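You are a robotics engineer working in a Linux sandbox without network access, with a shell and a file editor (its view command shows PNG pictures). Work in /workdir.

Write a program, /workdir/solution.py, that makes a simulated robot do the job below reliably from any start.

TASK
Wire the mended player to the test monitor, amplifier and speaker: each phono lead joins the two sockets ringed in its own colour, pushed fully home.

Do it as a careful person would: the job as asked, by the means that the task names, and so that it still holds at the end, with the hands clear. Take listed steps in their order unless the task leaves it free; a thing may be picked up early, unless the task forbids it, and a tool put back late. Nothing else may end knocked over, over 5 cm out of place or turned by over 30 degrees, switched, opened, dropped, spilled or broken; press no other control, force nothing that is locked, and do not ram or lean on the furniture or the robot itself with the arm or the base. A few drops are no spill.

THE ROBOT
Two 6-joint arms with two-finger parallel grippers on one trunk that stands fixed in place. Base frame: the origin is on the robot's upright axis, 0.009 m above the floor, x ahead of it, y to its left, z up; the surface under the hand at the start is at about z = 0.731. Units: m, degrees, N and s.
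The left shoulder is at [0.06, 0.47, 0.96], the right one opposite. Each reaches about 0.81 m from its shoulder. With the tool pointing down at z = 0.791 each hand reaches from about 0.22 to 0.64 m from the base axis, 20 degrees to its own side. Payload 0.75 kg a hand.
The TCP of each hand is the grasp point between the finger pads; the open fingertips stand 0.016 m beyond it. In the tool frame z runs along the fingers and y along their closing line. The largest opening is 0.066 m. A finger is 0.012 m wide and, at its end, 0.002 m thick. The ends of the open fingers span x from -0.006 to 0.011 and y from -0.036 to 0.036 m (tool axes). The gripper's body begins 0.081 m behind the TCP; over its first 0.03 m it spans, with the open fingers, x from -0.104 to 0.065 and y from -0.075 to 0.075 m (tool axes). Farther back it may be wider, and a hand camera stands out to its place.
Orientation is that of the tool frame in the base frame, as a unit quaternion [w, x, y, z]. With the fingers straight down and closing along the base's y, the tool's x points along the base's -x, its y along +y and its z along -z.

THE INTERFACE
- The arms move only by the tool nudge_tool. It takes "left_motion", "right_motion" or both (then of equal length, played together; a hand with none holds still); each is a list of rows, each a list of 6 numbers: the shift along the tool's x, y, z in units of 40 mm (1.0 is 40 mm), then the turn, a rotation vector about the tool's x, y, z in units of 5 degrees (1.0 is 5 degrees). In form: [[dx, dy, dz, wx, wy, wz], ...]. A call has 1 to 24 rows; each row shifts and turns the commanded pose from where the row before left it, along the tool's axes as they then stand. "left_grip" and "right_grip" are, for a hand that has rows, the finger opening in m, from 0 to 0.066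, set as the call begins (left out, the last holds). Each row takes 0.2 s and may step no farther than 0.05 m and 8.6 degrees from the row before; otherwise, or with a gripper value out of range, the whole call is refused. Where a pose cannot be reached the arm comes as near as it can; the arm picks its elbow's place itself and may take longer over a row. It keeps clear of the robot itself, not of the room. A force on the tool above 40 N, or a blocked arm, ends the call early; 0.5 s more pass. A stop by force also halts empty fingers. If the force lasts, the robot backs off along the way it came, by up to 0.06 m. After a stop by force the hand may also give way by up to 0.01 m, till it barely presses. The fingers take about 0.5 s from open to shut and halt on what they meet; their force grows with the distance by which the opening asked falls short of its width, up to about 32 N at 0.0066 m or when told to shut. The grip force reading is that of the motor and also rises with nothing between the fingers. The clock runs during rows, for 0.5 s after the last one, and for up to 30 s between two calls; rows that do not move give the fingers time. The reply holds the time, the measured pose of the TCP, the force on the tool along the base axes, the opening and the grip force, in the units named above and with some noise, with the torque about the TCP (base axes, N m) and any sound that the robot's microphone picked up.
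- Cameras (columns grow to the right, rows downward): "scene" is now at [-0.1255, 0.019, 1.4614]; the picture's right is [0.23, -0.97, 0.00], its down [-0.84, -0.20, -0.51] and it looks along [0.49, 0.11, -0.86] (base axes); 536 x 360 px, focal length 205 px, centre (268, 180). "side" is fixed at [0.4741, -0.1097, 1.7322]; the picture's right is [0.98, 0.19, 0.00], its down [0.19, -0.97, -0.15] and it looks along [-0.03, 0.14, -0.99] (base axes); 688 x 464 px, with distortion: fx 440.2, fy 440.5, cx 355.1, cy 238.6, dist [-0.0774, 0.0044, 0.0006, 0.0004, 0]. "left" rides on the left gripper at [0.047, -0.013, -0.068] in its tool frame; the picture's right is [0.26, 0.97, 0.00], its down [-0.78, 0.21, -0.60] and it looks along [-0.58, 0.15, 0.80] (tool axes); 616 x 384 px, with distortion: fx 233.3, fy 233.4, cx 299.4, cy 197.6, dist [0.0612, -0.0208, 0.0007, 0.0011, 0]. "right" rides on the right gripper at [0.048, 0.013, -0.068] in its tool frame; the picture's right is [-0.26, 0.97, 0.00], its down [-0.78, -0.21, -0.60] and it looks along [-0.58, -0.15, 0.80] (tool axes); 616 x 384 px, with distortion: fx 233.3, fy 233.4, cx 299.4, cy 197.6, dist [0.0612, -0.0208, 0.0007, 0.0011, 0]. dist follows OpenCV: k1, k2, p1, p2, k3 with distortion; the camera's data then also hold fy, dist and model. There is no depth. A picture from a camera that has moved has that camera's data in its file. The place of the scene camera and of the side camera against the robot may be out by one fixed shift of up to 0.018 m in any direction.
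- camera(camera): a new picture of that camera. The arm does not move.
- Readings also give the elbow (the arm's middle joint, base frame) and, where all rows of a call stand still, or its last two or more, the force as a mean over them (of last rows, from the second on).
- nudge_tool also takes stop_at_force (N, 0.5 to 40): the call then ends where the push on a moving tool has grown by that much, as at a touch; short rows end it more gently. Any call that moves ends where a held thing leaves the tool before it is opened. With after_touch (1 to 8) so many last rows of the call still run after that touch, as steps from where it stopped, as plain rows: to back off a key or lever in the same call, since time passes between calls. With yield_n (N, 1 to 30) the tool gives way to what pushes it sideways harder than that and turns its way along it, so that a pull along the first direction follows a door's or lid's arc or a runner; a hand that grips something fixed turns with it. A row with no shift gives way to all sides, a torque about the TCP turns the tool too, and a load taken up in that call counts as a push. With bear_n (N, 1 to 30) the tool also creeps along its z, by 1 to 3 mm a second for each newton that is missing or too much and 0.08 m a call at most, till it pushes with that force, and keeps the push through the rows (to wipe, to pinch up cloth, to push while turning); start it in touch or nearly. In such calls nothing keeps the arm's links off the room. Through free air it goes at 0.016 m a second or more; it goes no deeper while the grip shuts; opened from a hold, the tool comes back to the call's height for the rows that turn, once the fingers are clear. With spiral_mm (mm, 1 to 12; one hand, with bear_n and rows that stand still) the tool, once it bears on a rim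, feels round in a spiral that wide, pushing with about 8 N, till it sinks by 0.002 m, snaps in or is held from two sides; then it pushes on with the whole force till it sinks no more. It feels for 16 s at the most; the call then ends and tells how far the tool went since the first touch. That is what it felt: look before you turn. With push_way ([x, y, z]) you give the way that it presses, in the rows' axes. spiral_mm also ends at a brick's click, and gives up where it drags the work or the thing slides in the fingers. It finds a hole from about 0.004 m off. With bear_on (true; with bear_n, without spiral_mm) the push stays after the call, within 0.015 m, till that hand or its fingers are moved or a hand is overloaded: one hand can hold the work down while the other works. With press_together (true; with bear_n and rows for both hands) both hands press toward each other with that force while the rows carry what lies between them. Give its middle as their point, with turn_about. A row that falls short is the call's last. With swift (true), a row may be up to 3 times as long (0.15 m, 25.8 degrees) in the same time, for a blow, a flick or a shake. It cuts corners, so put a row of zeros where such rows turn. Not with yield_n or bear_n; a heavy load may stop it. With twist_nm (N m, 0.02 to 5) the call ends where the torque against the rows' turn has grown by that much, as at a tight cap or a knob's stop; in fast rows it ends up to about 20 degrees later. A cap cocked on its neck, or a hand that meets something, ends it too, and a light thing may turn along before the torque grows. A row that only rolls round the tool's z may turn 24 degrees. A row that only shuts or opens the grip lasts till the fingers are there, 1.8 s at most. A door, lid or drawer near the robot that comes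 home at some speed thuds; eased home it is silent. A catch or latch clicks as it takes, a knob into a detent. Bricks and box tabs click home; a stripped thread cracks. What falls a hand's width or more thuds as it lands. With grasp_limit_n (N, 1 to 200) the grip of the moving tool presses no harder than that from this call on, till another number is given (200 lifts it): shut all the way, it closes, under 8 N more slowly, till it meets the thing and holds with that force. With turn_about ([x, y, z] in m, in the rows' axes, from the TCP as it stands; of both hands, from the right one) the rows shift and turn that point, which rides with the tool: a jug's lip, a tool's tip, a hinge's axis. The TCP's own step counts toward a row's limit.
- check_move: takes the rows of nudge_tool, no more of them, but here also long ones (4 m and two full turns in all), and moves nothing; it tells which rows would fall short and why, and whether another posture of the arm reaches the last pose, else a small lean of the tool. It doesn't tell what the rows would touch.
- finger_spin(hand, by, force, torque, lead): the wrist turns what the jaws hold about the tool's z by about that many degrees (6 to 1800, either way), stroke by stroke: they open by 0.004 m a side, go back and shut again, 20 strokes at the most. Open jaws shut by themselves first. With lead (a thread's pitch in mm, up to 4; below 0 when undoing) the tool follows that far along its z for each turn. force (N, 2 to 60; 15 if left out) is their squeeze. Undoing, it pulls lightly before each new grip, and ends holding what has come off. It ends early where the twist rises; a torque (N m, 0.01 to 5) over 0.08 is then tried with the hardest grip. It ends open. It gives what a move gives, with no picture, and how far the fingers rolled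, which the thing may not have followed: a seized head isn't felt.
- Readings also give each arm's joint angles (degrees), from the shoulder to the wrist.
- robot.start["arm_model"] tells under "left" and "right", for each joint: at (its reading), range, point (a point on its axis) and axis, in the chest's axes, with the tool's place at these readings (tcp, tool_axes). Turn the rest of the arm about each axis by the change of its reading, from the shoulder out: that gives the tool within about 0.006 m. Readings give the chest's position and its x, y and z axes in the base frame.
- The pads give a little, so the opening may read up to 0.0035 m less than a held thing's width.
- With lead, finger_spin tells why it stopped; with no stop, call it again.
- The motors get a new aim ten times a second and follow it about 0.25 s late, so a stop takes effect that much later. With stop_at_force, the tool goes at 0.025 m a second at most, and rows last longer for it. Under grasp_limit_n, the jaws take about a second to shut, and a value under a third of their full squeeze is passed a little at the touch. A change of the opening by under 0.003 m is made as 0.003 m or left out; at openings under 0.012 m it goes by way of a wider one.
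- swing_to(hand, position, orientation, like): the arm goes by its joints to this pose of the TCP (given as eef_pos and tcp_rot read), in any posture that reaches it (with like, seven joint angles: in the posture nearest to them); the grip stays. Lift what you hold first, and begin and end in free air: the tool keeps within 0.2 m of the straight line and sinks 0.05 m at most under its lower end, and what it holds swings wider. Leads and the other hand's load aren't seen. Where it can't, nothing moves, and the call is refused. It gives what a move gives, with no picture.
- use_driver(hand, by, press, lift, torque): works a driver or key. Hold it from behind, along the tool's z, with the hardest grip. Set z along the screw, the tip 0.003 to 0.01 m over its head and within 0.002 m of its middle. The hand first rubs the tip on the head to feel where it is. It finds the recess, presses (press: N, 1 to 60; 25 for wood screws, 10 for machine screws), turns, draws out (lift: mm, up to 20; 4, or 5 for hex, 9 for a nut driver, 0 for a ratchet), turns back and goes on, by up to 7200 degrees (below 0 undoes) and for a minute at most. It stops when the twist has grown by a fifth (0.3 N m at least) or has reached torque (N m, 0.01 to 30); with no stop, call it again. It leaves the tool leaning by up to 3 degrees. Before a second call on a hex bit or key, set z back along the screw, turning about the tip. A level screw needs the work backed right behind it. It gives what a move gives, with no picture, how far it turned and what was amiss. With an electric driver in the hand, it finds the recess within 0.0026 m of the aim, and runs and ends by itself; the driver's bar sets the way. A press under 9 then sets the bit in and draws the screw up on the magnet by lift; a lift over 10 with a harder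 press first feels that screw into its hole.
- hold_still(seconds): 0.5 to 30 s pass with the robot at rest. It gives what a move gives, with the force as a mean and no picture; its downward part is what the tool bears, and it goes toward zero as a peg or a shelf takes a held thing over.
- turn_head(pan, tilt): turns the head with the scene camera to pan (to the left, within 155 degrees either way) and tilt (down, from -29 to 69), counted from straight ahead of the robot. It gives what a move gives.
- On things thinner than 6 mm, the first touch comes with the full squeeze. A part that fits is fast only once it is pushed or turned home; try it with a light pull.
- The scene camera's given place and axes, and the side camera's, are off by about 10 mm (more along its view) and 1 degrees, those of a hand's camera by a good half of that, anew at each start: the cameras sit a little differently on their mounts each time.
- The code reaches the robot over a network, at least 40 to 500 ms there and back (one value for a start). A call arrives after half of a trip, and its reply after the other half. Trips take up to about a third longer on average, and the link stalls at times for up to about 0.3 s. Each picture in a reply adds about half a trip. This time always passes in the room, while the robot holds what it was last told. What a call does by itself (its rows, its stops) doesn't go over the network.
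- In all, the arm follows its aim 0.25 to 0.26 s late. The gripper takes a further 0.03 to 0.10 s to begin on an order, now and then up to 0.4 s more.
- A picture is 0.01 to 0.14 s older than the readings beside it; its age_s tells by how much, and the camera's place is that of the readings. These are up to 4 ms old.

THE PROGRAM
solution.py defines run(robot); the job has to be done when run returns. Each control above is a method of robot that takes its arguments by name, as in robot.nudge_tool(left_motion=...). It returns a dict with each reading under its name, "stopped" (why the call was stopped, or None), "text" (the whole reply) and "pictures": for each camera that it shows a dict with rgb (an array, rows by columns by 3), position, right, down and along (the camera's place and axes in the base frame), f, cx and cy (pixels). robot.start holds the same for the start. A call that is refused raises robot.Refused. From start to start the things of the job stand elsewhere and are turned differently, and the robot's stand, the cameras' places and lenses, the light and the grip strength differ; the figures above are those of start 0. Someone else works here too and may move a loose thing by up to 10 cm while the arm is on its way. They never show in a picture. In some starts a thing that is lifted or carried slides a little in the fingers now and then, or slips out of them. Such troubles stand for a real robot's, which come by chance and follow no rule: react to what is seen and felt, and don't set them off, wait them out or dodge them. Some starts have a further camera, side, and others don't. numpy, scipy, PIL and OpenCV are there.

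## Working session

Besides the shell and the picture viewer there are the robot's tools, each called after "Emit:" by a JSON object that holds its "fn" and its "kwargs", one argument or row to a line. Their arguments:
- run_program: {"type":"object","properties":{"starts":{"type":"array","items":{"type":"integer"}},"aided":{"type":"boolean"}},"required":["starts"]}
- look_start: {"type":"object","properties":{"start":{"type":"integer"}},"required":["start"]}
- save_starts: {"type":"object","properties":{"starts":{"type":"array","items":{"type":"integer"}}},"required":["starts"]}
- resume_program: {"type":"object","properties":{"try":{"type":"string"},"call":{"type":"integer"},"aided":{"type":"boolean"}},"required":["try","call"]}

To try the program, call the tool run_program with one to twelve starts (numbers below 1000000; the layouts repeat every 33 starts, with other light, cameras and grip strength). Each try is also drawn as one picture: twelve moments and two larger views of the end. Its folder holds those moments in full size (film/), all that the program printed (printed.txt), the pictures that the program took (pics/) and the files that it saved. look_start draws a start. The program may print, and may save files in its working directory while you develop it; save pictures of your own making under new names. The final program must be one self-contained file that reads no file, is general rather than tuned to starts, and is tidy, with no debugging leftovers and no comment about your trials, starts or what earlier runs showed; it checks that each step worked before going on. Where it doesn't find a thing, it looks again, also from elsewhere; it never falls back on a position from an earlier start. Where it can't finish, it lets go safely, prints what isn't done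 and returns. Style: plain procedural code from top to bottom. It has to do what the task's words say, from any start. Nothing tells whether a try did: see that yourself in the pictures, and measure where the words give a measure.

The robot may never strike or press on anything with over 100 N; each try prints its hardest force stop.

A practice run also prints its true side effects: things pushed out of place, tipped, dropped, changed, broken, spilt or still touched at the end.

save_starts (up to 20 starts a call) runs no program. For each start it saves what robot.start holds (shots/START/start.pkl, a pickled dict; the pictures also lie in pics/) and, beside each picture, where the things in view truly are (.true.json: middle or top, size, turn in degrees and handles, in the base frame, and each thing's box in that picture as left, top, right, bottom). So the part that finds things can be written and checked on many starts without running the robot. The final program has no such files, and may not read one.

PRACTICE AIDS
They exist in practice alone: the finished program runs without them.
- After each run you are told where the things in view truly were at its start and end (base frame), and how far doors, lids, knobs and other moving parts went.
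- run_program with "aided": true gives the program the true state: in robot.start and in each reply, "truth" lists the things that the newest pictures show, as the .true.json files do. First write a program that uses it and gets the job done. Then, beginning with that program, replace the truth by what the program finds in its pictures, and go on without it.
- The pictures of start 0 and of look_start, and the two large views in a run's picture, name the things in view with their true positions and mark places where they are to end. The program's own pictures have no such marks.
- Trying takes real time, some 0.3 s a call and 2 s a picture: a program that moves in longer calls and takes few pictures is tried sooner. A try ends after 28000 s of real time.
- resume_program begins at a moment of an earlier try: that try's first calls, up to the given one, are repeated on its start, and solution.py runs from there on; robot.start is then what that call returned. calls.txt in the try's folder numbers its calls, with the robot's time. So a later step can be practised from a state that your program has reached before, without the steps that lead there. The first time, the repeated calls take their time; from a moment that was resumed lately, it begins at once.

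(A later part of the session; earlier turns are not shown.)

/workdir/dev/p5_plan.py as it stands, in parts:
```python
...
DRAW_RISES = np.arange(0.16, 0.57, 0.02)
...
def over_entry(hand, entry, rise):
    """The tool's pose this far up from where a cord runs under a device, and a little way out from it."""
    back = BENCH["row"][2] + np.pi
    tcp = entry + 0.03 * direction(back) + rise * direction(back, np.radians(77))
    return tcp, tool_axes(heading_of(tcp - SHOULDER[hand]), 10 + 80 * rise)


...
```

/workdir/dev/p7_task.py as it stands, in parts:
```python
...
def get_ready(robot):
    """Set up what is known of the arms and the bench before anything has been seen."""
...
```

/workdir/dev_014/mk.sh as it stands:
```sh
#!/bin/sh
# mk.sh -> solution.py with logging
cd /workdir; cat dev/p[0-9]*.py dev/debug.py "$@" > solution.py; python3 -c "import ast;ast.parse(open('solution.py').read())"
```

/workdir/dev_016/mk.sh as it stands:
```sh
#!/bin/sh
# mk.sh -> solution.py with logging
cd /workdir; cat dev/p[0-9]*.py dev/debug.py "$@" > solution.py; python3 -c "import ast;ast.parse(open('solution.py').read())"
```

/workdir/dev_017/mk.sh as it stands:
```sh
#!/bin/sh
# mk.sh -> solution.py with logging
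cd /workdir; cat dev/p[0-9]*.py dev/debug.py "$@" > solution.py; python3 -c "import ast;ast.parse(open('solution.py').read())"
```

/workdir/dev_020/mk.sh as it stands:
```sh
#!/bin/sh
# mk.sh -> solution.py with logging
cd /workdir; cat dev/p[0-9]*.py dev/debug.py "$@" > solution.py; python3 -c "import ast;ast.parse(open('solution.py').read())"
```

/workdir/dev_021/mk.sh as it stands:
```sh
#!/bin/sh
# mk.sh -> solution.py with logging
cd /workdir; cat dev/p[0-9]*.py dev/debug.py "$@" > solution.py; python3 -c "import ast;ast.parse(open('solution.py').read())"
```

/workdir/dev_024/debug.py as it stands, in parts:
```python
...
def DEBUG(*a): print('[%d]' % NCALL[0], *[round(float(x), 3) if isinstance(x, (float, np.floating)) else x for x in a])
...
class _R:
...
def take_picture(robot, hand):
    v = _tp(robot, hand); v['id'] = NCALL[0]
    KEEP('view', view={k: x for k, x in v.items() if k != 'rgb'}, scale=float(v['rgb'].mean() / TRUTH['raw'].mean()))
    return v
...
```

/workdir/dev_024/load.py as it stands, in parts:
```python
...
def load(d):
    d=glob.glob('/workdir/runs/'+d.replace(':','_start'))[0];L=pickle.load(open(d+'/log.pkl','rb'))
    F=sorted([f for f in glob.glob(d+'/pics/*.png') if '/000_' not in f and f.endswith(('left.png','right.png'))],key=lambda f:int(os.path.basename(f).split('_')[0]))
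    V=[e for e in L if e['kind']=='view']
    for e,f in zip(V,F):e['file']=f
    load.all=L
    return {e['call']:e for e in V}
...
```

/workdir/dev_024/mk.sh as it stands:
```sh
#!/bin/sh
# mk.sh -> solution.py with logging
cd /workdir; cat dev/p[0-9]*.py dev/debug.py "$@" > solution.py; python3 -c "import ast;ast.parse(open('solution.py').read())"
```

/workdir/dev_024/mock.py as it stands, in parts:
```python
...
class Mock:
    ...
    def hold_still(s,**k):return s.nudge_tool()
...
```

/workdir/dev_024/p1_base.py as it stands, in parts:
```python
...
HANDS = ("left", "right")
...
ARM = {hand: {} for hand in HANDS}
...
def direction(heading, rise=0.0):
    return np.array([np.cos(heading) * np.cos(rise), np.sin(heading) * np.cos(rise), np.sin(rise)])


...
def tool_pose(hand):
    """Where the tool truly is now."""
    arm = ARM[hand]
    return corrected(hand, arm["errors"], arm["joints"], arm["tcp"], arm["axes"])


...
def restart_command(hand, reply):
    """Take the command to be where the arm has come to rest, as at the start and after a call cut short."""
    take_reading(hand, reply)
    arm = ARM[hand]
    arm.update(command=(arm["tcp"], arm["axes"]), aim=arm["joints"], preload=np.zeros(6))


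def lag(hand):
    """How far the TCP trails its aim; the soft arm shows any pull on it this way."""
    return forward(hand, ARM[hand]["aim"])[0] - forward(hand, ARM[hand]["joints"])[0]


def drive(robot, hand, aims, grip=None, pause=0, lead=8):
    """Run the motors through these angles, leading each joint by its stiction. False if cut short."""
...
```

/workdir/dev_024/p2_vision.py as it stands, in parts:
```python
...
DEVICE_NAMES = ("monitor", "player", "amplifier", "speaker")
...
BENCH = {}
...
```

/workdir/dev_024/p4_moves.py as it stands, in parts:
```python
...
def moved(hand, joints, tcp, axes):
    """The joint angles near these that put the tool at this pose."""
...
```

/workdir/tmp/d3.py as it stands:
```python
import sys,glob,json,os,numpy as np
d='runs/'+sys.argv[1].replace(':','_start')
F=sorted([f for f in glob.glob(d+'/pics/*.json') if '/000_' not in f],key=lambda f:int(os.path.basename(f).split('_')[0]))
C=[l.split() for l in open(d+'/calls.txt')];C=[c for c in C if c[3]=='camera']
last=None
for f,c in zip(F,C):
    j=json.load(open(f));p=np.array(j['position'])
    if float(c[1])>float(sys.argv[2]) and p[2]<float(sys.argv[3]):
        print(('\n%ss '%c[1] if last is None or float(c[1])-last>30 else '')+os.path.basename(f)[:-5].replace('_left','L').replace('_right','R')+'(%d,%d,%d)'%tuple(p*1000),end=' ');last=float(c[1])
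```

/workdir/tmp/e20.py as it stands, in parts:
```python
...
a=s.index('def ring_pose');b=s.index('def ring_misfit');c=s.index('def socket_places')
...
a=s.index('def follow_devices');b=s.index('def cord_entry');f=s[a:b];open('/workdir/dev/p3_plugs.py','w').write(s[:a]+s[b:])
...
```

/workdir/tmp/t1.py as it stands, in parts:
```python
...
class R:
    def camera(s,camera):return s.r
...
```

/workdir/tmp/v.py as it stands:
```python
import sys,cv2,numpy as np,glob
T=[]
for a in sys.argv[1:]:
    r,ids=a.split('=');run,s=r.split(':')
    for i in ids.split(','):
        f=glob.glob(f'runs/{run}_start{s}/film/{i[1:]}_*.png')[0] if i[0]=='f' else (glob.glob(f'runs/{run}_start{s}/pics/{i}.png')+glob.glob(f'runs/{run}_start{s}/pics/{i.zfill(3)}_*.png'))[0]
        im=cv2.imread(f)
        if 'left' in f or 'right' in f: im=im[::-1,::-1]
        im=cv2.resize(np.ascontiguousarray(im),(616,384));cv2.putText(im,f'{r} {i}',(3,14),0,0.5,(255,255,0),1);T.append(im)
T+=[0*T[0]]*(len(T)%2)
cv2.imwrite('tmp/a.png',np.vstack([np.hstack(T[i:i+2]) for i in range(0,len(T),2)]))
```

```bash
cd /workdir && python3 tmp/d3.py 025:2024 130 0.86 | cut -c1-330
```

```text
246.5s 121L(363,-18,841) 125L(363,-15,811) 128L(363,-16,798) 132L(366,-11,839) 
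494.5s 243R(353,-257,821) 248R(345,-259,793) 253R(349,-258,778) 256R(348,-259,823) 269R(364,-468,809) 274R(363,-446,810) 
569.0s 302R(355,-439,854) 
690.3s 349R(388,-232,821) 354R(380,-228,801) 361R(381,-227,786) 364R(379,-226,830) 390R(359,-360,812) 393R(365,-331,824) 
815.6s 437R(380,-223,819) 441R(377,-220,792) 447R(376,-222,777) 450R(376,-222,823) 
932.5s 498L(348,116,856) 502L(347,114,830) 508L(348,119,815) 
1007.8s 540L(264,-43,821) 545L(276,-57,812) 552L(273,-57,801) 555L(274,-59,846) 565L(302,180,813) 568L(311,162,812) 
1084.2s 598L(296,163,856) 
1127.0s 614R(370,-172,857) 618R(378,-169,835) 624R(383,-169,826) 
1221.6s 665R(390,-323,823) 
1316.9s 701L(252,29,834) 706L(254,30,805) 710L(254,29,791) 713L(254,31,833) 721L(318,-34,815) 724L(324,-55,823) 
1582.8s 841R(318,-203,815) 845R(324,-193,793) 850R(322,-194,779) 853R(318,-192,824) 
1728.4s 905R(343,-170,828) 909R(349,-164,805) 916R(349,-164,788) 919R(345,-165,832) 
1954.1s 997R(365,-100,838) 
2132.4s 1059R(346,-125,847) 1064R(336,-134,796) 1070R(342,-135,787) 1073R(341,-136,830) 
2287.8s 1128R(330,-142,841) 1132R(331,-133,816) 1139R(328,-133,841) 
2432.6s 1193R(468,-184,855) 1196R(472,-182,845) 
2531.1s 1233R(347,-298,821) 1237R(343,-301,793) 1243R(343,-301,776) 1246R(343,-301,821) 1268R(339,-137,806) 1270R(338,-113,808) 
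2617.2s 1300R(329,-106,847) 
2791.8s 1365R(467,-178,855) 1370R(461,-184,840) 
3019.1s 1456R(337,-221,839) 1460R(333,-227,812) 1465R(335,-225,796) 1468R(334,-225,841) 
3068.2s 1483R(291,-200,819) 1487R(288,-199,795) 1494R(289,-199,779) 1497R(287,-201,823) 1505R(359,-284,809) 1508R(358,-261,810) 
3132.0s 1533R(349,-258,853) 
3217.9s 1565R(372,-234,820) 1569R(366,-227,800) 1575R(363,-228,786) 1578R(363,-227,830) 
3298.4s 1610R(345,-227,818) 1616R(347,-220,801) 1620R(347,-222,784) 1623R(345,-222,828) 
3380.9s 1652R(351,-186,840) 1656R(346,-187,808) 1661R(345,-188,791) 1664R(346,-188,835) 
3461.7s 1693R(368,-178,850) 1697R(361,-182,811) 1703R(360,-183,796) 1706R(357,-183,839) 
3542.2s 1734R(368,-178,841) 1738R(352,-189,788) 1744R(350,-190,775) 1747R(349,-188,820) 
3622.6s 1776R(366,-185,828) 1781R(358,-198,774) 1785R(355,-199,765) 1788R(353,-198,809) 
3701.9s 1815R(379,-188,850) 1819R(374,-196,809) 1827R(373,-196,797) 1830R(370,-198,840) 
3802.3s 1864R(281,31,838) 1870R(268,30,800) 1876R(270,32,784) 1879R(270,29,823) 1889R(362,-211,838) 1892R(359,-193,828) 
3991.7s 1964R(342,-211,830) 
4072.1s 1996R(338,-178,826) 
4222.4s 2055R(329,-158,827) 2059R(357,-164,792) 2069R(322,-172,814) 
4397.8s 2132R(329,-197,826) 
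4549.2s 2191R(327,-158,828) 2196R(362,-154,809) 2202R(363,-151,776) 2206R(325,-152,822) 
4657.4s 2241R(331,-173,838) 
4813.7s 2301R(320,-158,832) 2305R(359,-153,804) 2310R(352,-158,766) 2313R(316,-160,806) 
4897.6s 2344R(298,-196,820) 2349R(335,-194,783) 2357R(327,-198,771) 2361R(293,-207,811) 
4980.1s 2387R(312,-202,820) 2391R(330,-199,800) 2400R(307,-206,816) 
5153.9s 2464R(317,-174,833) 2468R(331,-173,803) 2476R(329,-178,785) 2479R(311,-179,827) 
5300.4s 2531R(315,-184,819) 2535R(324,-192,786) 2540R(325,-193,772) 2543R(310,-192,815) 
5383.9s 2571R(337,-157,838) 2575R(335,-159,809) 2581R(345,-152,806) 2585R(335,-159,838) 
5469.8s 2614R(322,-171,839) 2618R(340,-171,813) 2624R(345,-169,808) 2627R(329,-171,850) 
5553.6s 2655R(323,-176,838) 2659R(344,-173,819) 2666R(343,-174,805) 2669R(327,-174,848) 
5641.9s 2699R(321,-176,839) 2703R(334,-180,809) 2709R(327,-186,782) 2713R(314,-184,827) 
5727.1s 2740R(341,-187,857) 2744R(337,-192,826) 2748R(337,-193,809) 2751R(336,-191,855) 
5902.3s 2817R(305,-188,821) 2821R(340,-188,800) 2827R(336,-197,771) 2830R(304,-201,814) 
```

View /workdir/runs/025_start2024/film.png

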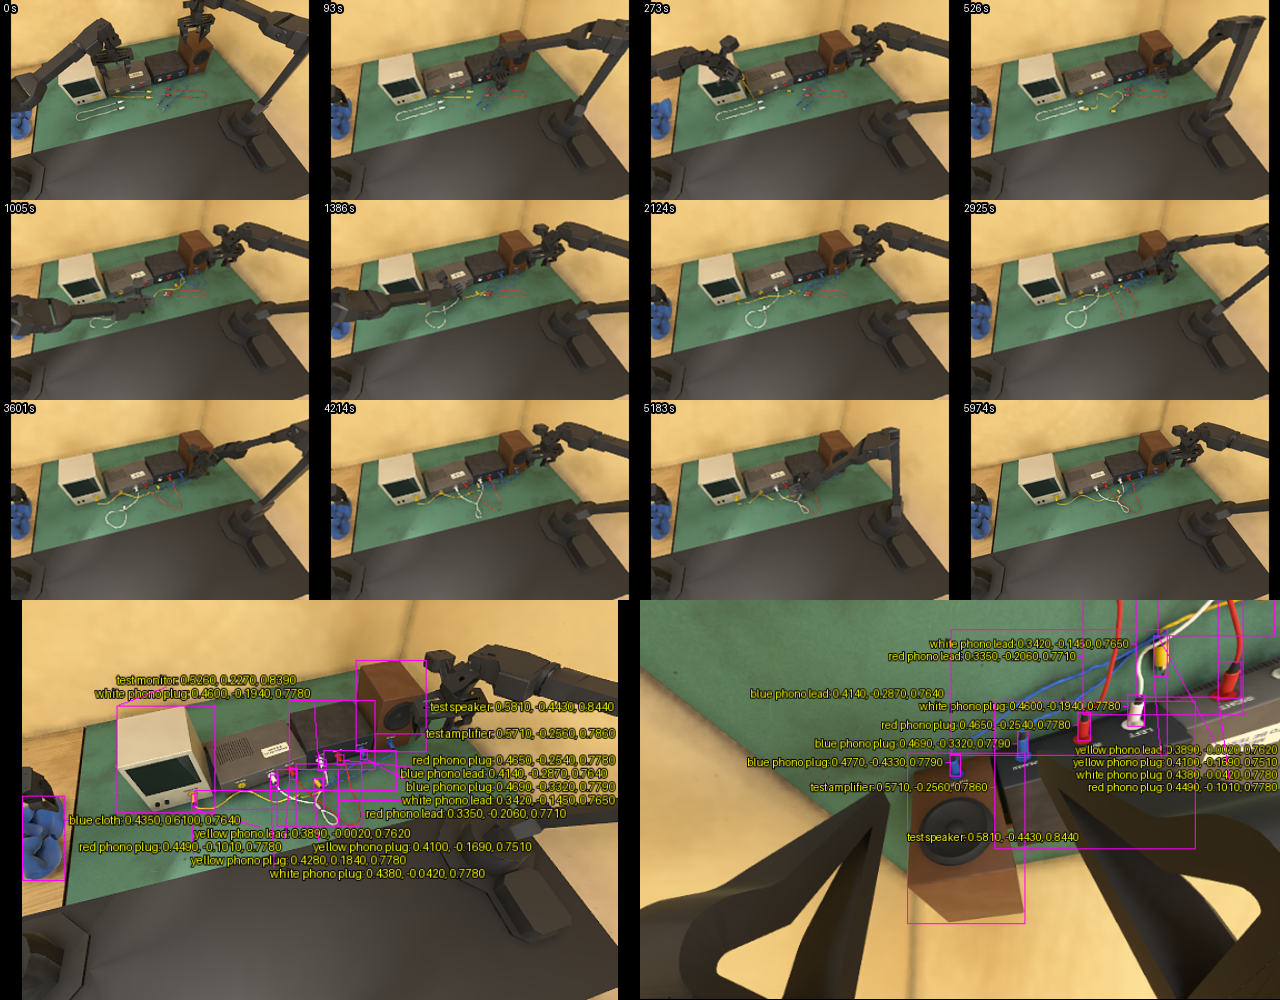

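```bash
cd /workdir && python3 tmp/d3.py 025:2024 260 2 | head -3 | cut -c1-1100; rm -f tmp/a.png; python3 - <<'EOF'
import glob,os,json
d='/workdir/runs/025_start2024'
F=sorted([f for f in glob.glob(d+'/pics/*.json') if '/000_' not in f],key=lambda f:int(os.path.basename(f).split('_')[0]))
print([os.path.basename(f)[:-5] for f in F if 'right' in f and abs(json.load(open(f))['position'][1]+0.147)<0.015 and json.load(open(f))['position'][2]>0.94])
EOF
```

```text
330.4s 176L(260,157,864) 178L(296,41,877) 181L(294,100,901) 183L(314,145,954) 185L(312,286,954) 189R(325,-154,954) 191R(323,-293,957) 194R(305,-45,962) 196R(303,-192,965) 199R(283,-408,967) 201R(322,-430,957) 204L(293,37,964) 207L(293,187,963) 209L(271,405,961) 211L(313,424,955) 213L(266,86,956) 216L(265,226,956) 218L(264,365,954) 220L(296,406,943) 222L(296,246,946) 224L(297,87,948) 228R(277,-94,953) 230R(277,-234,955) 232R(273,-371,957) 234R(308,-409,947) 236R(307,-253,947) 239R(309,-95,944) 243R(353,-257,821) 248R(345,-259,793) 253R(349,-258,778) 256R(348,-259,823) 266R(359,-466,871) 269R(364,-468,809) 274R(363,-446,810) 
569.0s 302R(355,-439,854) 305R(325,-153,954) 307R(324,-293,955) 311L(312,145,955) 313L(312,285,955) 316L(293,37,964) 318L(293,186,963) 320L(271,404,961) 322L(313,424,954) 326R(304,-45,960) 328R(303,-194,962) 330R(282,-408,967) 332R(322,-430,957) 334R(278,-95,952) 337R(276,-234,956) 339R(274,-371,957) 341R(308,-410,947) 343R(308,-254,946) 345R(309,-95,943) 349R(388,-232,821) 354R(380,-228,801) 361R(381,-227,786) 364R(379,-226,830) 384R(357,-355,878) 390R(359,-360,812) 393R(365,-331,824) 
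['048_right', '053_right', '189_right', '305_right', '425_right', '487_right', '532_right', '607_right', '659_right', '669_right', '791_right', '875_right', '940_right', '1098_right', '1159_right', '1203_right', '1305_right', '1401_right', '1477_right', '1537_right', '1605_right', '1646_right', '1687_right', '1728_right', '1771_right', '1809_right', '1851_right', '1924_right', '1968_right', '1999_right', '2092_right', '2135_right', '2212_right', '2245_right', '2339_right', '2382_right', '2423_right', '2501_right', '2565_right', '2607_right', '2649_right', '2693_right', '2735_right', '2777_right']
```

```bash
cd /workdir && rm -f tmp/a.png; python3 tmp/v.py 025:2024=178,196,328,487,607,875,1605,2777
```

```text
(no output)
```

View /workdir/tmp/a.png

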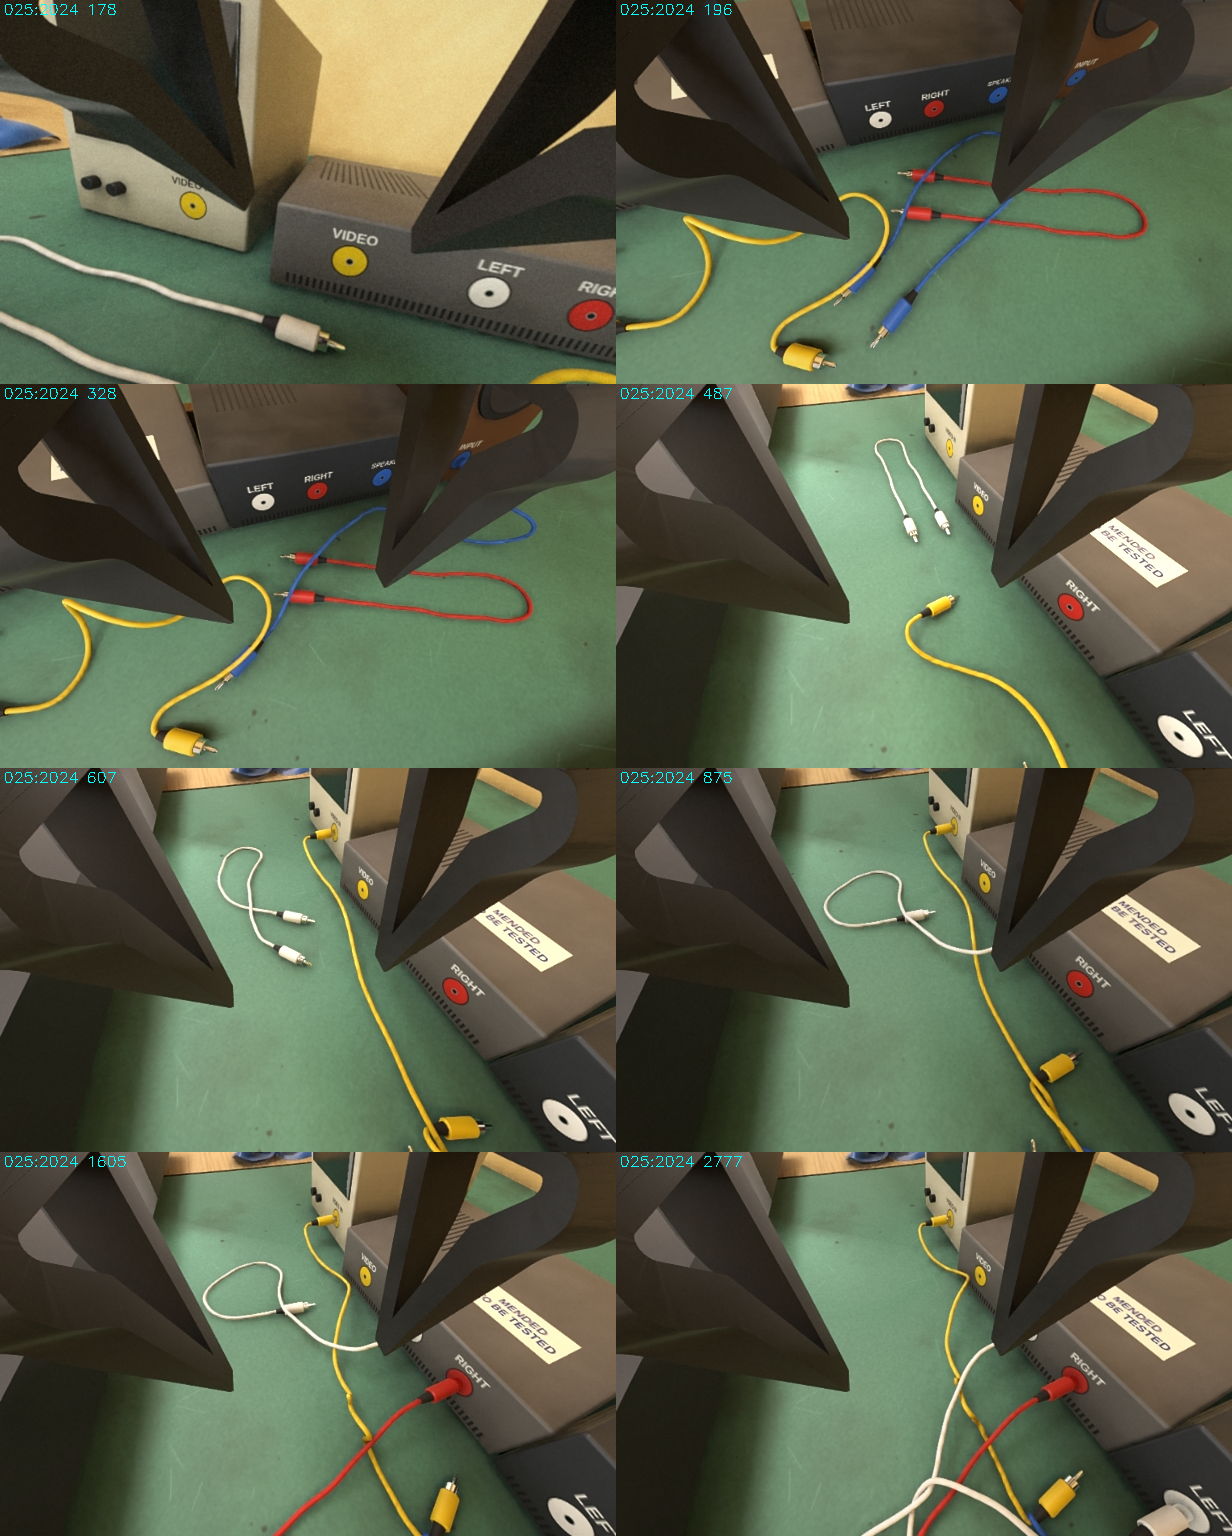

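```bash
cd /workdir && cat > dev/x_res.py <<'EOF'


# ---- experiment from a resumed state: the hand holds a trapped plug at the first rise
def W(robot, hand, tag=''):
    r = robot.camera(camera='scene'); T = r.get('truth') or []
    S = TRUTH.setdefault('first', {})
    out, tilt = [], 0
    for t in T:
        k = [n for n in DEVICE_NAMES if n in t['name']]
        if k:
            now = np.r_[np.array(t['centre']) * 1000, t['yaw'], t['tilt']]
            d = now - S.setdefault(k[0], now); tilt = max(tilt, d[4])
            if abs(d).max() > 0.9: out.append('%s%s' % (k[0][:3], d.round().astype(int).tolist()))
        elif COL + ' phono plug' == t['name'] and t['centre'][2] < tool_pose(hand)[0][2] - 0.05:
            out.append('P%s' % (np.array(t['centre']) * 1000).round().astype(int).tolist())
    DEBUG(tag, 'tcp', (tool_pose(hand)[0] * 1000).round().astype(int).tolist(), 'lag', (lag(hand) * 1000).round(), 'F', ARM[hand]['force'].round(), *out)
    return tilt
def setup(robot, hand):
    get_ready(robot); arm = ARM[hand]; arm['blocked'] = False
    BENCH['row'][2] = np.radians(ROWYAW)
    entry = arm['tcp'] - over_entry(hand, np.zeros(3), 0.16)[0]
    def to(rise, n=4, pause=2, off=0):
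        tcp, axes = over_entry(hand, entry + off, rise)
        return drive(robot, hand, np.linspace(arm['aim'], moved(hand, arm['aim'], tcp, axes), n + 1)[1:], pause=pause)
    return to
def run(robot):
    try: experiment(_R(robot))
    except Exception: print(_tb.format_exc())
EOF
cat > dev/x_e1.py <<'EOF'
COL, ROWYAW = 'white', -5
def experiment(robot):
    hand = 'left'; to = setup(robot, hand); W(robot, hand)
    for rise in DRAW_RISES[1:]:
        to(rise)
        if rise > 0.21 and W(robot, hand, '%.2f' % rise) > 7: break
    take_picture(robot, hand)
    for k in range(6):
        to(rise - 0.07, 4, 0); to(rise, 2, 3); W(robot, hand, 'tug')
        if lag(hand)[2] < 0.005: break
    take_picture(robot, hand)
EOF
sh dev/mk.sh dev/x_res.py dev/x_e1.py
```

```text
(no output)
```

Emit:
{"fn": "resume_program", "kwargs": {
  "try": "025_start2027",
  "call": 79,
  "aided": true
}}

```text
start 2027: the program ran to its end; ended at 192 s after 0 calls; force stops 0; side effects: white phono a is still touched; picture: runs/027_start2027/film.png
truly, at the start (base frame, m): yellow phono lead middle [0.372, 0.06, 0.752]; yellow phono plug middle [0.275, -0.04, 0.755], turned -36.0 degrees; yellow phono plug middle [0.311, -0.065, 0.755], turned -39.0 degrees; white phono lead middle [0.454, 0.016, 0.752]; white phono plug middle [0.401, -0.113, 0.755], turned 167.0 degrees; white phono plug middle [0.443, -0.123, 0.755], turned 167.0 degrees; red phono lead middle [0.4, -0.368, 0.752]; red phono plug middle [0.354, -0.24, 0.755], turned -168.0 degrees; red phono plug middle [0.397, -0.231, 0.755], turned -158.0 degrees; blue phono lead middle [0.336, -0.468, 0.752]; blue phono plug middle [0.323, -0.33, 0.755], turned 177.0 degrees; blue phono plug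 middle [0.367, -0.332, 0.755], turned 177.0 degrees; test amplifier middle [0.557, -0.323, 0.793], turned -95.0 degrees; test speaker middle [0.525, -0.513, 0.851], turned -94.0 degrees; test monitor middle [0.576, 0.163, 0.846], turned -95.0 degrees; mended player middle [0.58, -0.069, 0.784], turned -95.0 degrees
truly, at the end (base frame, m): yellow phono lead middle [0.372, 0.06, 0.752]; yellow phono plug middle [0.275, -0.04, 0.755], turned -36.0 degrees; yellow phono plug middle [0.311, -0.065, 0.755], turned -39.0 degrees; white phono lead middle [0.444, 0.079, 0.791]; white phono plug middle [0.423, 0.117, 0.892], turned 154.0 degrees; white phono plug middle [0.445, -0.123, 0.755], turned 167.0 degrees; red phono lead middle [0.4, -0.368, 0.752]; red phono plug middle [0.354, -0.24, 0.755], turned -168.0 degrees; red phono plug middle [0.397, -0.231, 0.755], turned -158.0 degrees; blue phono lead middle [0.336, -0.468, 0.752]; blue phono plug middle [0.323, -0.33, 0.755], turned 177.0 degrees; blue phono plug middle [0.367, -0.332, 0.755], turned 177.0 degrees; test monitor middle [0.576, 0.163, 0.846], turned -95.0 degrees; mended player middle [0.58, -0.069, 0.784], turned -95.0 degrees; test speaker middle [0.525, -0.513, 0.851], turned -94.0 degrees; test amplifier middle [0.557, -0.323, 0.793], turned -95.0 degrees
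Traceback (most recent call last):
  File "solution.py", line 1934, in run
    try: experiment(_R(robot))
         ~~~~~~~~~~^^^^^^^^^^^
  File "solution.py", line 1938, in experiment
    hand = 'left'; to = setup(robot, hand); W(robot, hand)
                        ~~~~~^^^^^^^^^^^^^
  File "solution.py", line 1926, in setup
    get_ready(robot); arm = ARM[hand]; arm['blocked'] = False
    ~~~~~~~~~^^^^^^^
  File "solution.py", line 1664, in get_ready
    arm, picture = ARM[hand], robot.start["pictures"][hand]
                              ~~~~~~~~~~~~~~~~~~~~~~~^^^^^^
KeyError: 'left'
```

```bash
cd /workdir && python3 - <<'EOF'
s=open('dev/x_res.py').read()
s=s.replace("    get_ready(robot); arm","    r = dict(robot.hold_still(seconds=0.5)); r['pictures'] = {h: robot.camera(camera=h)['pictures'][h] for h in HANDS}; robot.start = r\n    get_ready(robot); arm")
open('dev/x_res.py','w').write(s)
EOF
sh dev/mk.sh dev/x_res.py dev/x_e1.py
```

```text
(no output)
```

Emit:
{"fn": "resume_program", "kwargs": {
  "try": "025_start2027",
  "call": 79,
  "aided": true
}}

```text
start 2027: the program ran to its end; ended at 243 s after 47 calls; force stops 0; side effects: white phono a is still touched; picture: runs/028_start2027/film.png
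truly, at the start (base frame, m): yellow phono lead middle [0.372, 0.06, 0.752]; yellow phono plug middle [0.275, -0.04, 0.755], turned -36.0 degrees; yellow phono plug middle [0.311, -0.065, 0.755], turned -39.0 degrees; white phono lead middle [0.454, 0.016, 0.752]; white phono plug middle [0.401, -0.113, 0.755], turned 167.0 degrees; white phono plug middle [0.443, -0.123, 0.755], turned 167.0 degrees; red phono lead middle [0.4, -0.368, 0.752]; red phono plug middle [0.354, -0.24, 0.755], turned -168.0 degrees; red phono plug middle [0.397, -0.231, 0.755], turned -158.0 degrees; blue phono lead middle [0.336, -0.468, 0.752]; blue phono plug middle [0.323, -0.33, 0.755], turned 177.0 degrees; blue phono plug middle [0.367, -0.332, 0.755], turned 177.0 degrees; test amplifier middle [0.557, -0.323, 0.793], turned -95.0 degrees; test speaker middle [0.525, -0.513, 0.851], turned -94.0 degrees; test monitor middle [0.576, 0.163, 0.846], turned -95.0 degrees; mended player middle [0.58, -0.069, 0.784], turned -95.0 degrees
truly, at the end (base frame, m): yellow phono lead middle [0.372, 0.06, 0.752]; yellow phono plug middle [0.275, -0.04, 0.755], turned -36.0 degrees; yellow phono plug middle [0.311, -0.065, 0.755], turned -39.0 degrees; white phono lead middle [0.358, 0.086, 1.048]; white phono plug middle [0.333, 0.118, 1.289], turned -64.0 degrees; white phono plug middle [0.351, 0.085, 0.799], turned -135.0 degrees; red phono lead middle [0.4, -0.368, 0.752]; red phono plug middle [0.354, -0.24, 0.755], turned -168.0 degrees; red phono plug middle [0.397, -0.231, 0.755], turned -158.0 degrees; blue phono lead middle [0.336, -0.468, 0.752]; blue phono plug middle [0.323, -0.33, 0.755], turned 177.0 degrees; blue phono plug middle [0.367, -0.332, 0.755], turned 177.0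 degrees; test speaker middle [0.525, -0.513, 0.851], turned -94.0 degrees; test amplifier middle [0.557, -0.323, 0.793], turned -95.0 degrees
[4]  tcp [417, 120, 909] lag [0. 0. 0.] F [-6.  5.  0.] P[445, -123, 755]
[8] 0.22 tcp [406, 122, 963] lag [-3. -1.  5.] F [ 6. -5. -2.] P[446, -123, 755]
[10] 0.24 tcp [403, 126, 974] lag [-4. -4. 13.] F [ 9. -6. -7.] P[446, -123, 755]
[12] 0.26 tcp [399, 127, 995] lag [-5. -5. 11.] F [ 4. -1. -9.] P[446, -123, 755]
[14] 0.28 tcp [395, 127, 1012] lag [-5. -4. 14.] F [  6.  -3. -10.] P[446, -123, 755]
[16] 0.30 tcp [392, 131, 1019] lag [-6. -8. 27.] F [  6.  -3. -17.] P[446, -123, 755]
[18] 0.32 tcp [386, 129, 1045] lag [-5. -5. 19.] F [  4.  -0. -13.] P[456, -106, 755] mon[-3, 3, 0, -2, 0]
[20] 0.34 tcp [381, 129, 1064] lag [-5. -5. 20.] F [  6.  -2. -13.] P[464, -103, 756] mon[-1, -3, 0, 1, 0]
[22] 0.36 tcp [378, 129, 1083] lag [-6. -5. 21.] F [  5.  -4. -14.] P[472, -100, 755] mon[2, -9, 0, 5, 0]
[24] 0.38 tcp [368, 126, 1121] lag [-0. -1.  2.] F [ 1.  1. -4.] P[468, -98, 755] mon[3, -9, 0, 5, 0]
[26] 0.40 tcp [364, 127, 1141] lag [-1. -2.  2.] F [ 1. -1. -4.] P[467, -99, 756] mon[3, -9, 0, 5, 0]
[28] 0.42 tcp [359, 127, 1161] lag [-1. -2.  2.] F [ 2.  1. -3.] P[466, -100, 757] mon[3, -9, 0, 5, 0]
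[30] 0.44 tcp [354, 127, 1181] lag [ 0. -1.  1.] F [ 1. -1. -2.] P[464, -102, 760] mon[3, -9, 0, 5, 0]
[32] 0.46 tcp [349, 128, 1201] lag [ 1. -1.  1.] F [-0.  2. -4.] P[460, -99, 765] mon[3, -9, 0, 5, 0]
[34] 0.48 tcp [344, 128, 1220] lag [ 0. -2.  0.] F [ 0.  1. -4.] P[449, -71, 768] mon[3, -9, 0, 5, 0]
[36] 0.50 tcp [341, 129, 1240] lag [-0. -2.  0.] F [ 0.  1. -4.] P[434, -35, 771]
[38] 0.52 tcp [335, 128, 1259] lag [ 1. -1.  1.] F [ 1.  1. -4.] P[411, 15, 773]
[40] 0.54 tcp [331, 129, 1278] lag [ 1. -2.  1.] F [-1.  3. -6.] P[388, 56, 783]
[42] 0.56 tcp [329, 129, 1295] lag [-2. -0.  4.] F [-2.  4. -7.] P[376, 75, 799]
[46] tug tcp [327, 128, 1296] lag [ 0. -0.  2.] F [-3.  5. -6.] P[344, 86, 799]
```

```bash
cd /workdir && sed -i 's/over_entry(hand, np.zeros(3), 0.16)/over_entry(hand, np.zeros(3), RISE0)/' dev/x_res.py && cat > dev/x_e1.py <<'EOF'
COL, ROWYAW, RISE0 = 'white', -5, 0.32
def experiment(robot):
    hand = 'left'; to = setup(robot, hand)
    TRUTH['first'] = {'monitor': np.array([576, 163, 846, -95, 0.])}
    W(robot, hand); take_picture(robot, hand)
    to(0.2, 24); W(robot, hand, 'down')
    for k in range(5):
        to(0.32, 4, 3); W(robot, hand, 'tug')
        to(0.2, 24); W(robot, hand, 'down')
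    take_picture(robot, hand)
EOF
sh dev/mk.sh dev/x_res.py dev/x_e1.py
```

```text
(no output)
```

Emit:
{"fn": "resume_program", "kwargs": {
  "try": "025_start2027",
  "call": 87,
  "aided": true
}}

```text
start 2027: the program ran to its end; ended at 265 s after 34 calls; force stops 0; side effects: white phono a is still touched; picture: runs/029_start2027/film.png
truly, at the start (base frame, m): yellow phono lead middle [0.372, 0.06, 0.752]; yellow phono plug middle [0.275, -0.04, 0.755], turned -36.0 degrees; yellow phono plug middle [0.311, -0.065, 0.755], turned -39.0 degrees; white phono lead middle [0.454, 0.016, 0.752]; white phono plug middle [0.401, -0.113, 0.755], turned 167.0 degrees; white phono plug middle [0.443, -0.123, 0.755], turned 167.0 degrees; red phono lead middle [0.4, -0.368, 0.752]; red phono plug middle [0.354, -0.24, 0.755], turned -168.0 degrees; red phono plug middle [0.397, -0.231, 0.755], turned -158.0 degrees; blue phono lead middle [0.336, -0.468, 0.752]; blue phono plug middle [0.323, -0.33, 0.755], turned 177.0 degrees; blue phono plug middle [0.367, -0.332, 0.755], turned 177.0 degrees; test amplifier middle [0.557, -0.323, 0.793], turned -95.0 degrees; test speaker middle [0.525, -0.513, 0.851], turned -94.0 degrees; test monitor middle [0.576, 0.163, 0.846], turned -95.0 degrees; mended player middle [0.58, -0.069, 0.784], turned -95.0 degrees
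truly, at the end (base frame, m): yellow phono lead middle [0.372, 0.06, 0.752]; yellow phono plug middle [0.275, -0.04, 0.755], turned -36.0 degrees; yellow phono plug middle [0.311, -0.065, 0.755], turned -39.0 degrees; white phono lead middle [0.453, 0.062, 0.791]; white phono plug middle [0.415, 0.106, 0.941], turned -55.0 degrees; white phono plug middle [0.451, -0.099, 0.755], turned 174.0 degrees; red phono lead middle [0.4, -0.368, 0.752]; red phono plug middle [0.354, -0.24, 0.755], turned -168.0 degrees; red phono plug middle [0.397, -0.231, 0.755], turned -158.0 degrees; blue phono lead middle [0.336, -0.468, 0.752]; blue phono plug middle [0.323, -0.33, 0.755], turned 177.0 degrees; blue phono plug middle [0.367, -0.332, 0.755], turned 177.0 degrees; test monitor middle [0.564, 0.178, 0.846], turned -105.0 degrees; test speaker middle [0.525, -0.513, 0.851], turned -94.0 degrees; mended player middle [0.58, -0.069, 0.784], turned -95.0 degrees; test amplifier middle [0.557, -0.323, 0.793], turned -95.0 degrees
[4]  tcp [386, 134, 1038] lag [0. 0. 0.] F [  6.  -1. -18.] P[453, -102, 755] mon[-3, 11, 5, -9, 4]
[8] down tcp [412, 110, 960] lag [  1.  21. -39.] F [-1. -1.  4.] P[451, -102, 755] mon[-10, 13, 0, -9, 0]
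[10] tug tcp [384, 128, 1060] lag [  2.   6. -22.] F [  9.  -4. -12.] P[454, -100, 755] mon[12, 8, 15, -9, 12]
[13] down tcp [408, 112, 954] lag [  5.  19. -33.] F [-4.  4. -0.] P[451, -101, 755] mon[-10, 13, 0, -9, 0]
[15] tug tcp [385, 128, 1058] lag [  1.   6. -21.] F [  9.  -4. -11.] P[454, -99, 755] mon[10, 9, 14, -10, 12]
[18] down tcp [408, 112, 953] lag [  5.  19. -32.] F [-6.  5. -1.] P[451, -100, 755] mon[-11, 14, 0, -10, 0]
[20] tug tcp [385, 127, 1059] lag [  2.   7. -21.] F [  9.  -5. -11.] P[454, -98, 755] mon[9, 9, 14, -10, 12]
[23] down tcp [408, 111, 955] lag [  5.  20. -34.] F [-3.  3.  1.] P[451, -99, 755] mon[-11, 14, 0, -10, 0]
[25] tug tcp [384, 127, 1059] lag [  3.   6. -21.] F [  8.  -4. -11.] P[454, -98, 755] mon[9, 9, 14, -10, 12]
[28] down tcp [407, 111, 953] lag [  6.  20. -32.] F [-5.  5. -2.] P[451, -99, 755] mon[-12, 14, 0, -10, 0]
[30] tug tcp [384, 126, 1058] lag [  2.   8. -20.] F [ 10.  -4. -10.] P[454, -98, 755] mon[8, 9, 14, -10, 11]
[33] down tcp [407, 111, 953] lag [  6.  21. -32.] F [-5.  4. -0.] P[451, -99, 755] mon[-12, 15, 0, -10, 0]
```

```bash
cd /workdir && rm -f tmp/a.png; ls runs/029_start2027/pics | grep left.png; python3 - <<'EOF'
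import cv2,glob,numpy as np
F=sorted(glob.glob('/workdir/runs/029_start2027/pics/*left.png'))[1:]+['/workdir/runs/025_start2027/pics/%s_left.png'%k for k in ('024','027')]
T=[cv2.resize(cv2.imread(f)[::-1,::-1],None,fx=1.3,fy=1.3,interpolation=cv2.INTER_CUBIC) for f in F]
cv2.imwrite('/workdir/tmp/a.png',np.vstack([np.hstack(T[:2]),np.hstack(T[2:])]))
EOF
```

```text
116_left.png
119_left.png
148_left.png
```

View /workdir/tmp/a.png

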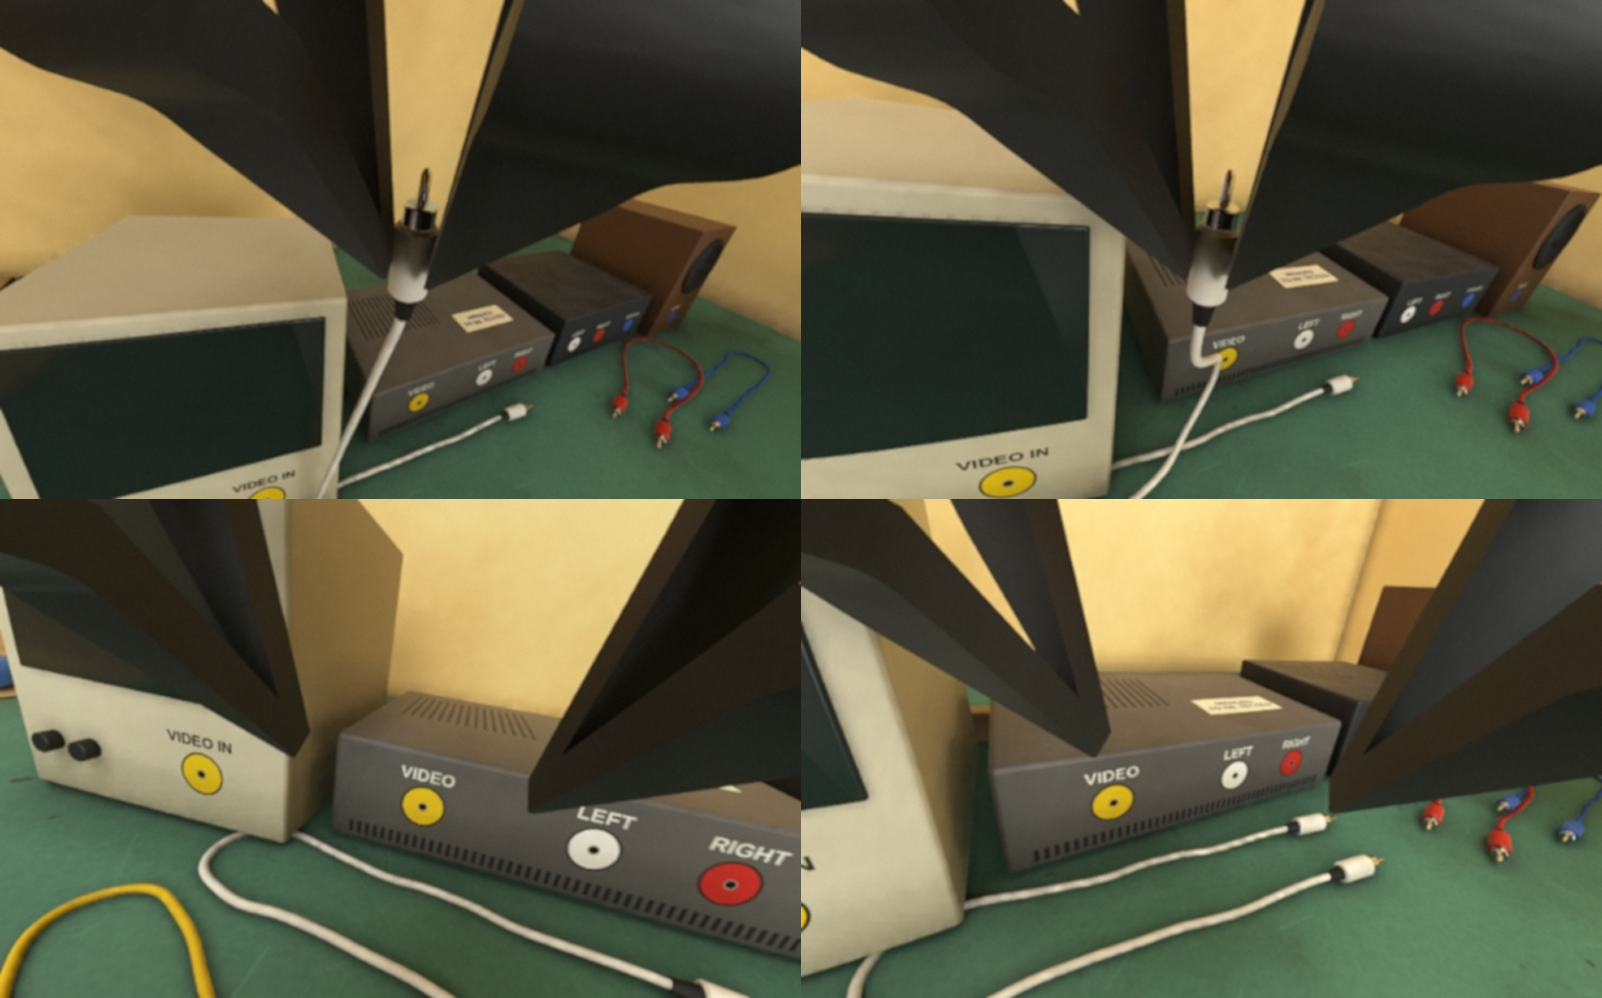

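```bash
cd /workdir && cat > dev/x_e1.py <<'EOF'
COL, ROWYAW, RISE0 = 'white', -5, 0.32
def experiment(robot):
    hand = 'left'; to = setup(robot, hand); arm = ARM[hand]
    TRUTH['first'] = {'monitor': np.array([576, 163, 846, -95, 0.]), 'player': np.array([580, -69, 784, -95, 0.])}
    to(0.2, 24); restart_command(hand, robot.hold_still(seconds=1)); W(robot, hand, 'down')
    foot = np.array([0.465, 0.115, 0.755]); axes = arm['axes']
    def go(p, n=4): return drive(robot, hand, np.linspace(arm['aim'], moved(hand, arm['aim'], p, axes), n + 1)[1:], pause=2)
    for az, el in ((-125, 35), (180, 45)):
        way = direction(np.radians(az), np.radians(el))
        go(foot + 0.22 * way, 16)
        for d in np.arange(0.26, 0.37, 0.015):
            go(foot + d * way); W(robot, hand, '%d/%d %.3f' % (az, el, d))
        go(foot + 0.22 * way, 16); W(robot, hand, 'back')
        take_picture(robot, hand)
EOF
sh dev/mk.sh dev/x_res.py dev/x_e1.py
```

```text
(no output)
```

Emit:
{"fn": "resume_program", "kwargs": {
  "try": "025_start2027",
  "call": 87,
  "aided": true
}}

```text
start 2027: the program ran to its end; ended at 276 s after 48 calls; force stops 0; side effects: none; picture: runs/030_start2027/film.png
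truly, at the start (base frame, m): yellow phono lead middle [0.372, 0.06, 0.752]; yellow phono plug middle [0.275, -0.04, 0.755], turned -36.0 degrees; yellow phono plug middle [0.311, -0.065, 0.755], turned -39.0 degrees; white phono lead middle [0.454, 0.016, 0.752]; white phono plug middle [0.401, -0.113, 0.755], turned 167.0 degrees; white phono plug middle [0.443, -0.123, 0.755], turned 167.0 degrees; red phono lead middle [0.4, -0.368, 0.752]; red phono plug middle [0.354, -0.24, 0.755], turned -168.0 degrees; red phono plug middle [0.397, -0.231, 0.755], turned -158.0 degrees; blue phono lead middle [0.336, -0.468, 0.752]; blue phono plug middle [0.323, -0.33, 0.755], turned 177.0 degrees; blue phono plug middle [0.367, -0.332, 0.755], turned 177.0 degrees; test amplifier middle [0.557, -0.323, 0.793], turned -95.0 degrees; test speaker middle [0.525, -0.513, 0.851], turned -94.0 degrees; test monitor middle [0.576, 0.163, 0.846], turned -95.0 degrees; mended player middle [0.58, -0.069, 0.784], turned -95.0 degrees
truly, at the end (base frame, m): yellow phono lead middle [0.372, 0.06, 0.752]; yellow phono plug middle [0.275, -0.04, 0.755], turned -36.0 degrees; yellow phono plug middle [0.311, -0.065, 0.755], turned -39.0 degrees; white phono lead middle [0.464, 0.016, 0.757]; white phono plug middle [0.463, -0.131, 0.762], turned 33.0 degrees; white phono plug middle [0.459, -0.102, 0.756], turned 149.0 degrees; red phono lead middle [0.4, -0.368, 0.752]; red phono plug middle [0.354, -0.24, 0.755], turned -168.0 degrees; red phono plug middle [0.397, -0.231, 0.755], turned -158.0 degrees; blue phono lead middle [0.336, -0.468, 0.752]; blue phono plug middle [0.323, -0.33, 0.755], turned 177.0 degrees; blue phono plug middle [0.367, -0.332, 0.755], turned 177.0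 degrees; test monitor middle [0.566, 0.176, 0.846], turned -104.0 degrees; test speaker middle [0.525, -0.513, 0.851], turned -94.0 degrees; test amplifier middle [0.557, -0.323, 0.793], turned -95.0 degrees; mended player middle [0.58, -0.069, 0.784], turned -95.0 degrees
125/35 0.260 tcp [351, -50, 891] lag [-8. -9. 13.] F [-4. 11. -1.] P[449, -102, 755] mon[-10, 13, 0, -9, 0]
[12] -125/35 0.275 tcp [352, -55, 896] lag [-16. -15.  17.] F [-1. 12. -2.] P[449, -102, 755] mon[-10, 13, 0, -9, 0]
[14] -125/35 0.290 tcp [353, -59, 901] lag [-24. -20.  20.] F [-2. 16. -3.] P[450, -102, 755] mon[-10, 13, 0, -9, 0]
[16] -125/35 0.305 tcp [355, -63, 906] lag [-33. -27.  24.] F [-2. 18. -5.] P[450, -102, 755] mon[-10, 13, 0, -9, 0]
[18] -125/35 0.320 tcp [356, -68, 912] lag [-41. -31.  27.] F [ 0. 22. -6.] P[450, -102, 755] mon[-10, 13, 0, -9, 0]
[19]   !! stopped in row 6 (left hand): the held thing left the tool; the commanded pose is now the measured one ['heard: thud', 'stopped in row 6 (left hand): the held thing left the tool; the commanded pose is now the measured one']
[21] -125/35 0.335 tcp [306, -109, 933] lag [0. 0. 0.] F [ 0. -2.  0.] P[463, -131, 762] P[459, -102, 756] mon[-10, 13, 0, -9, 0]
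[23] -125/35 0.350 tcp [302, -119, 953] lag [-1. -1.  3.] F [-3. 12. -1.] P[463, -131, 762] P[459, -102, 756] mon[-10, 13, 0, -9, 0]
[25] -125/35 0.365 tcp [294, -129, 963] lag [-1. -1.  1.] F [-4. 14. -3.] P[463, -131, 762] P[459, -102, 756] mon[-10, 13, 0, -9, 0]
[27] back tcp [362, -32, 878] lag [-0. -1.  3.] F [ 4. -8. -2.] P[463, -131, 762] P[459, -102, 756] mon[-10, 13, 0, -9, 0]
[31] 180/45 0.260 tcp [282, 117, 940] lag [-1. -2. -1.] F [ 4. -5. -0.] P[463, -131, 762] P[459, -102, 756] mon[-10, 13, 0, -9, 0]
[33] 180/45 0.275 tcp [271, 117, 950] lag [-1. -2. -0.] F [ 2. -1. -3.] P[463, -131, 762] P[459, -102, 756] mon[-10, 13, 0, -9, 0]
[35] 180/45 0.290 tcp [261, 117, 962] lag [-1. -2. -2.] F [ 1.  1. -3.] P[463, -131, 762] P[459, -102, 756] mon[-10, 13, 0, -9, 0]
[37] 180/45 0.305 tcp [250, 117, 972] lag [-1. -2. -2.] F [ 2.  1. -4.] P[463, -131, 762] P[459, -102, 756] mon[-10, 13, 0, -9, 0]
[39] 180/45 0.320 tcp [239, 117, 982] lag [ 0. -2. -1.] F [ 2.  0. -4.] P[463, -131, 762] P[459, -102, 756] mon[-10, 13, 0, -9, 0]
[41] 180/45 0.335 tcp [229, 117, 993] lag [-1. -2. -1.] F [ 2.  0. -4.] P[463, -131, 762] P[459, -102, 756] mon[-10, 13, 0, -9, 0]
[43] 180/45 0.350 tcp [218, 118, 1004] lag [-1. -3. -1.] F [ 1.  1. -4.] P[463, -131, 762] P[459, -102, 756] mon[-10, 13, 0, -9, 0]
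[45] 180/45 0.365 tcp [207, 117, 1015] lag [-0. -2. -2.] F [ 1.  1. -4.] P[463, -131, 762] P[459, -102, 756] mon[-10, 13, 0, -9, 0]
[47] back tcp [309, 115, 910] lag [0. 0. 1.] F [-1. -2.  2.] P[463, -131, 762] P[459, -102, 756] mon[-10, 13, 0, -9, 0]
```

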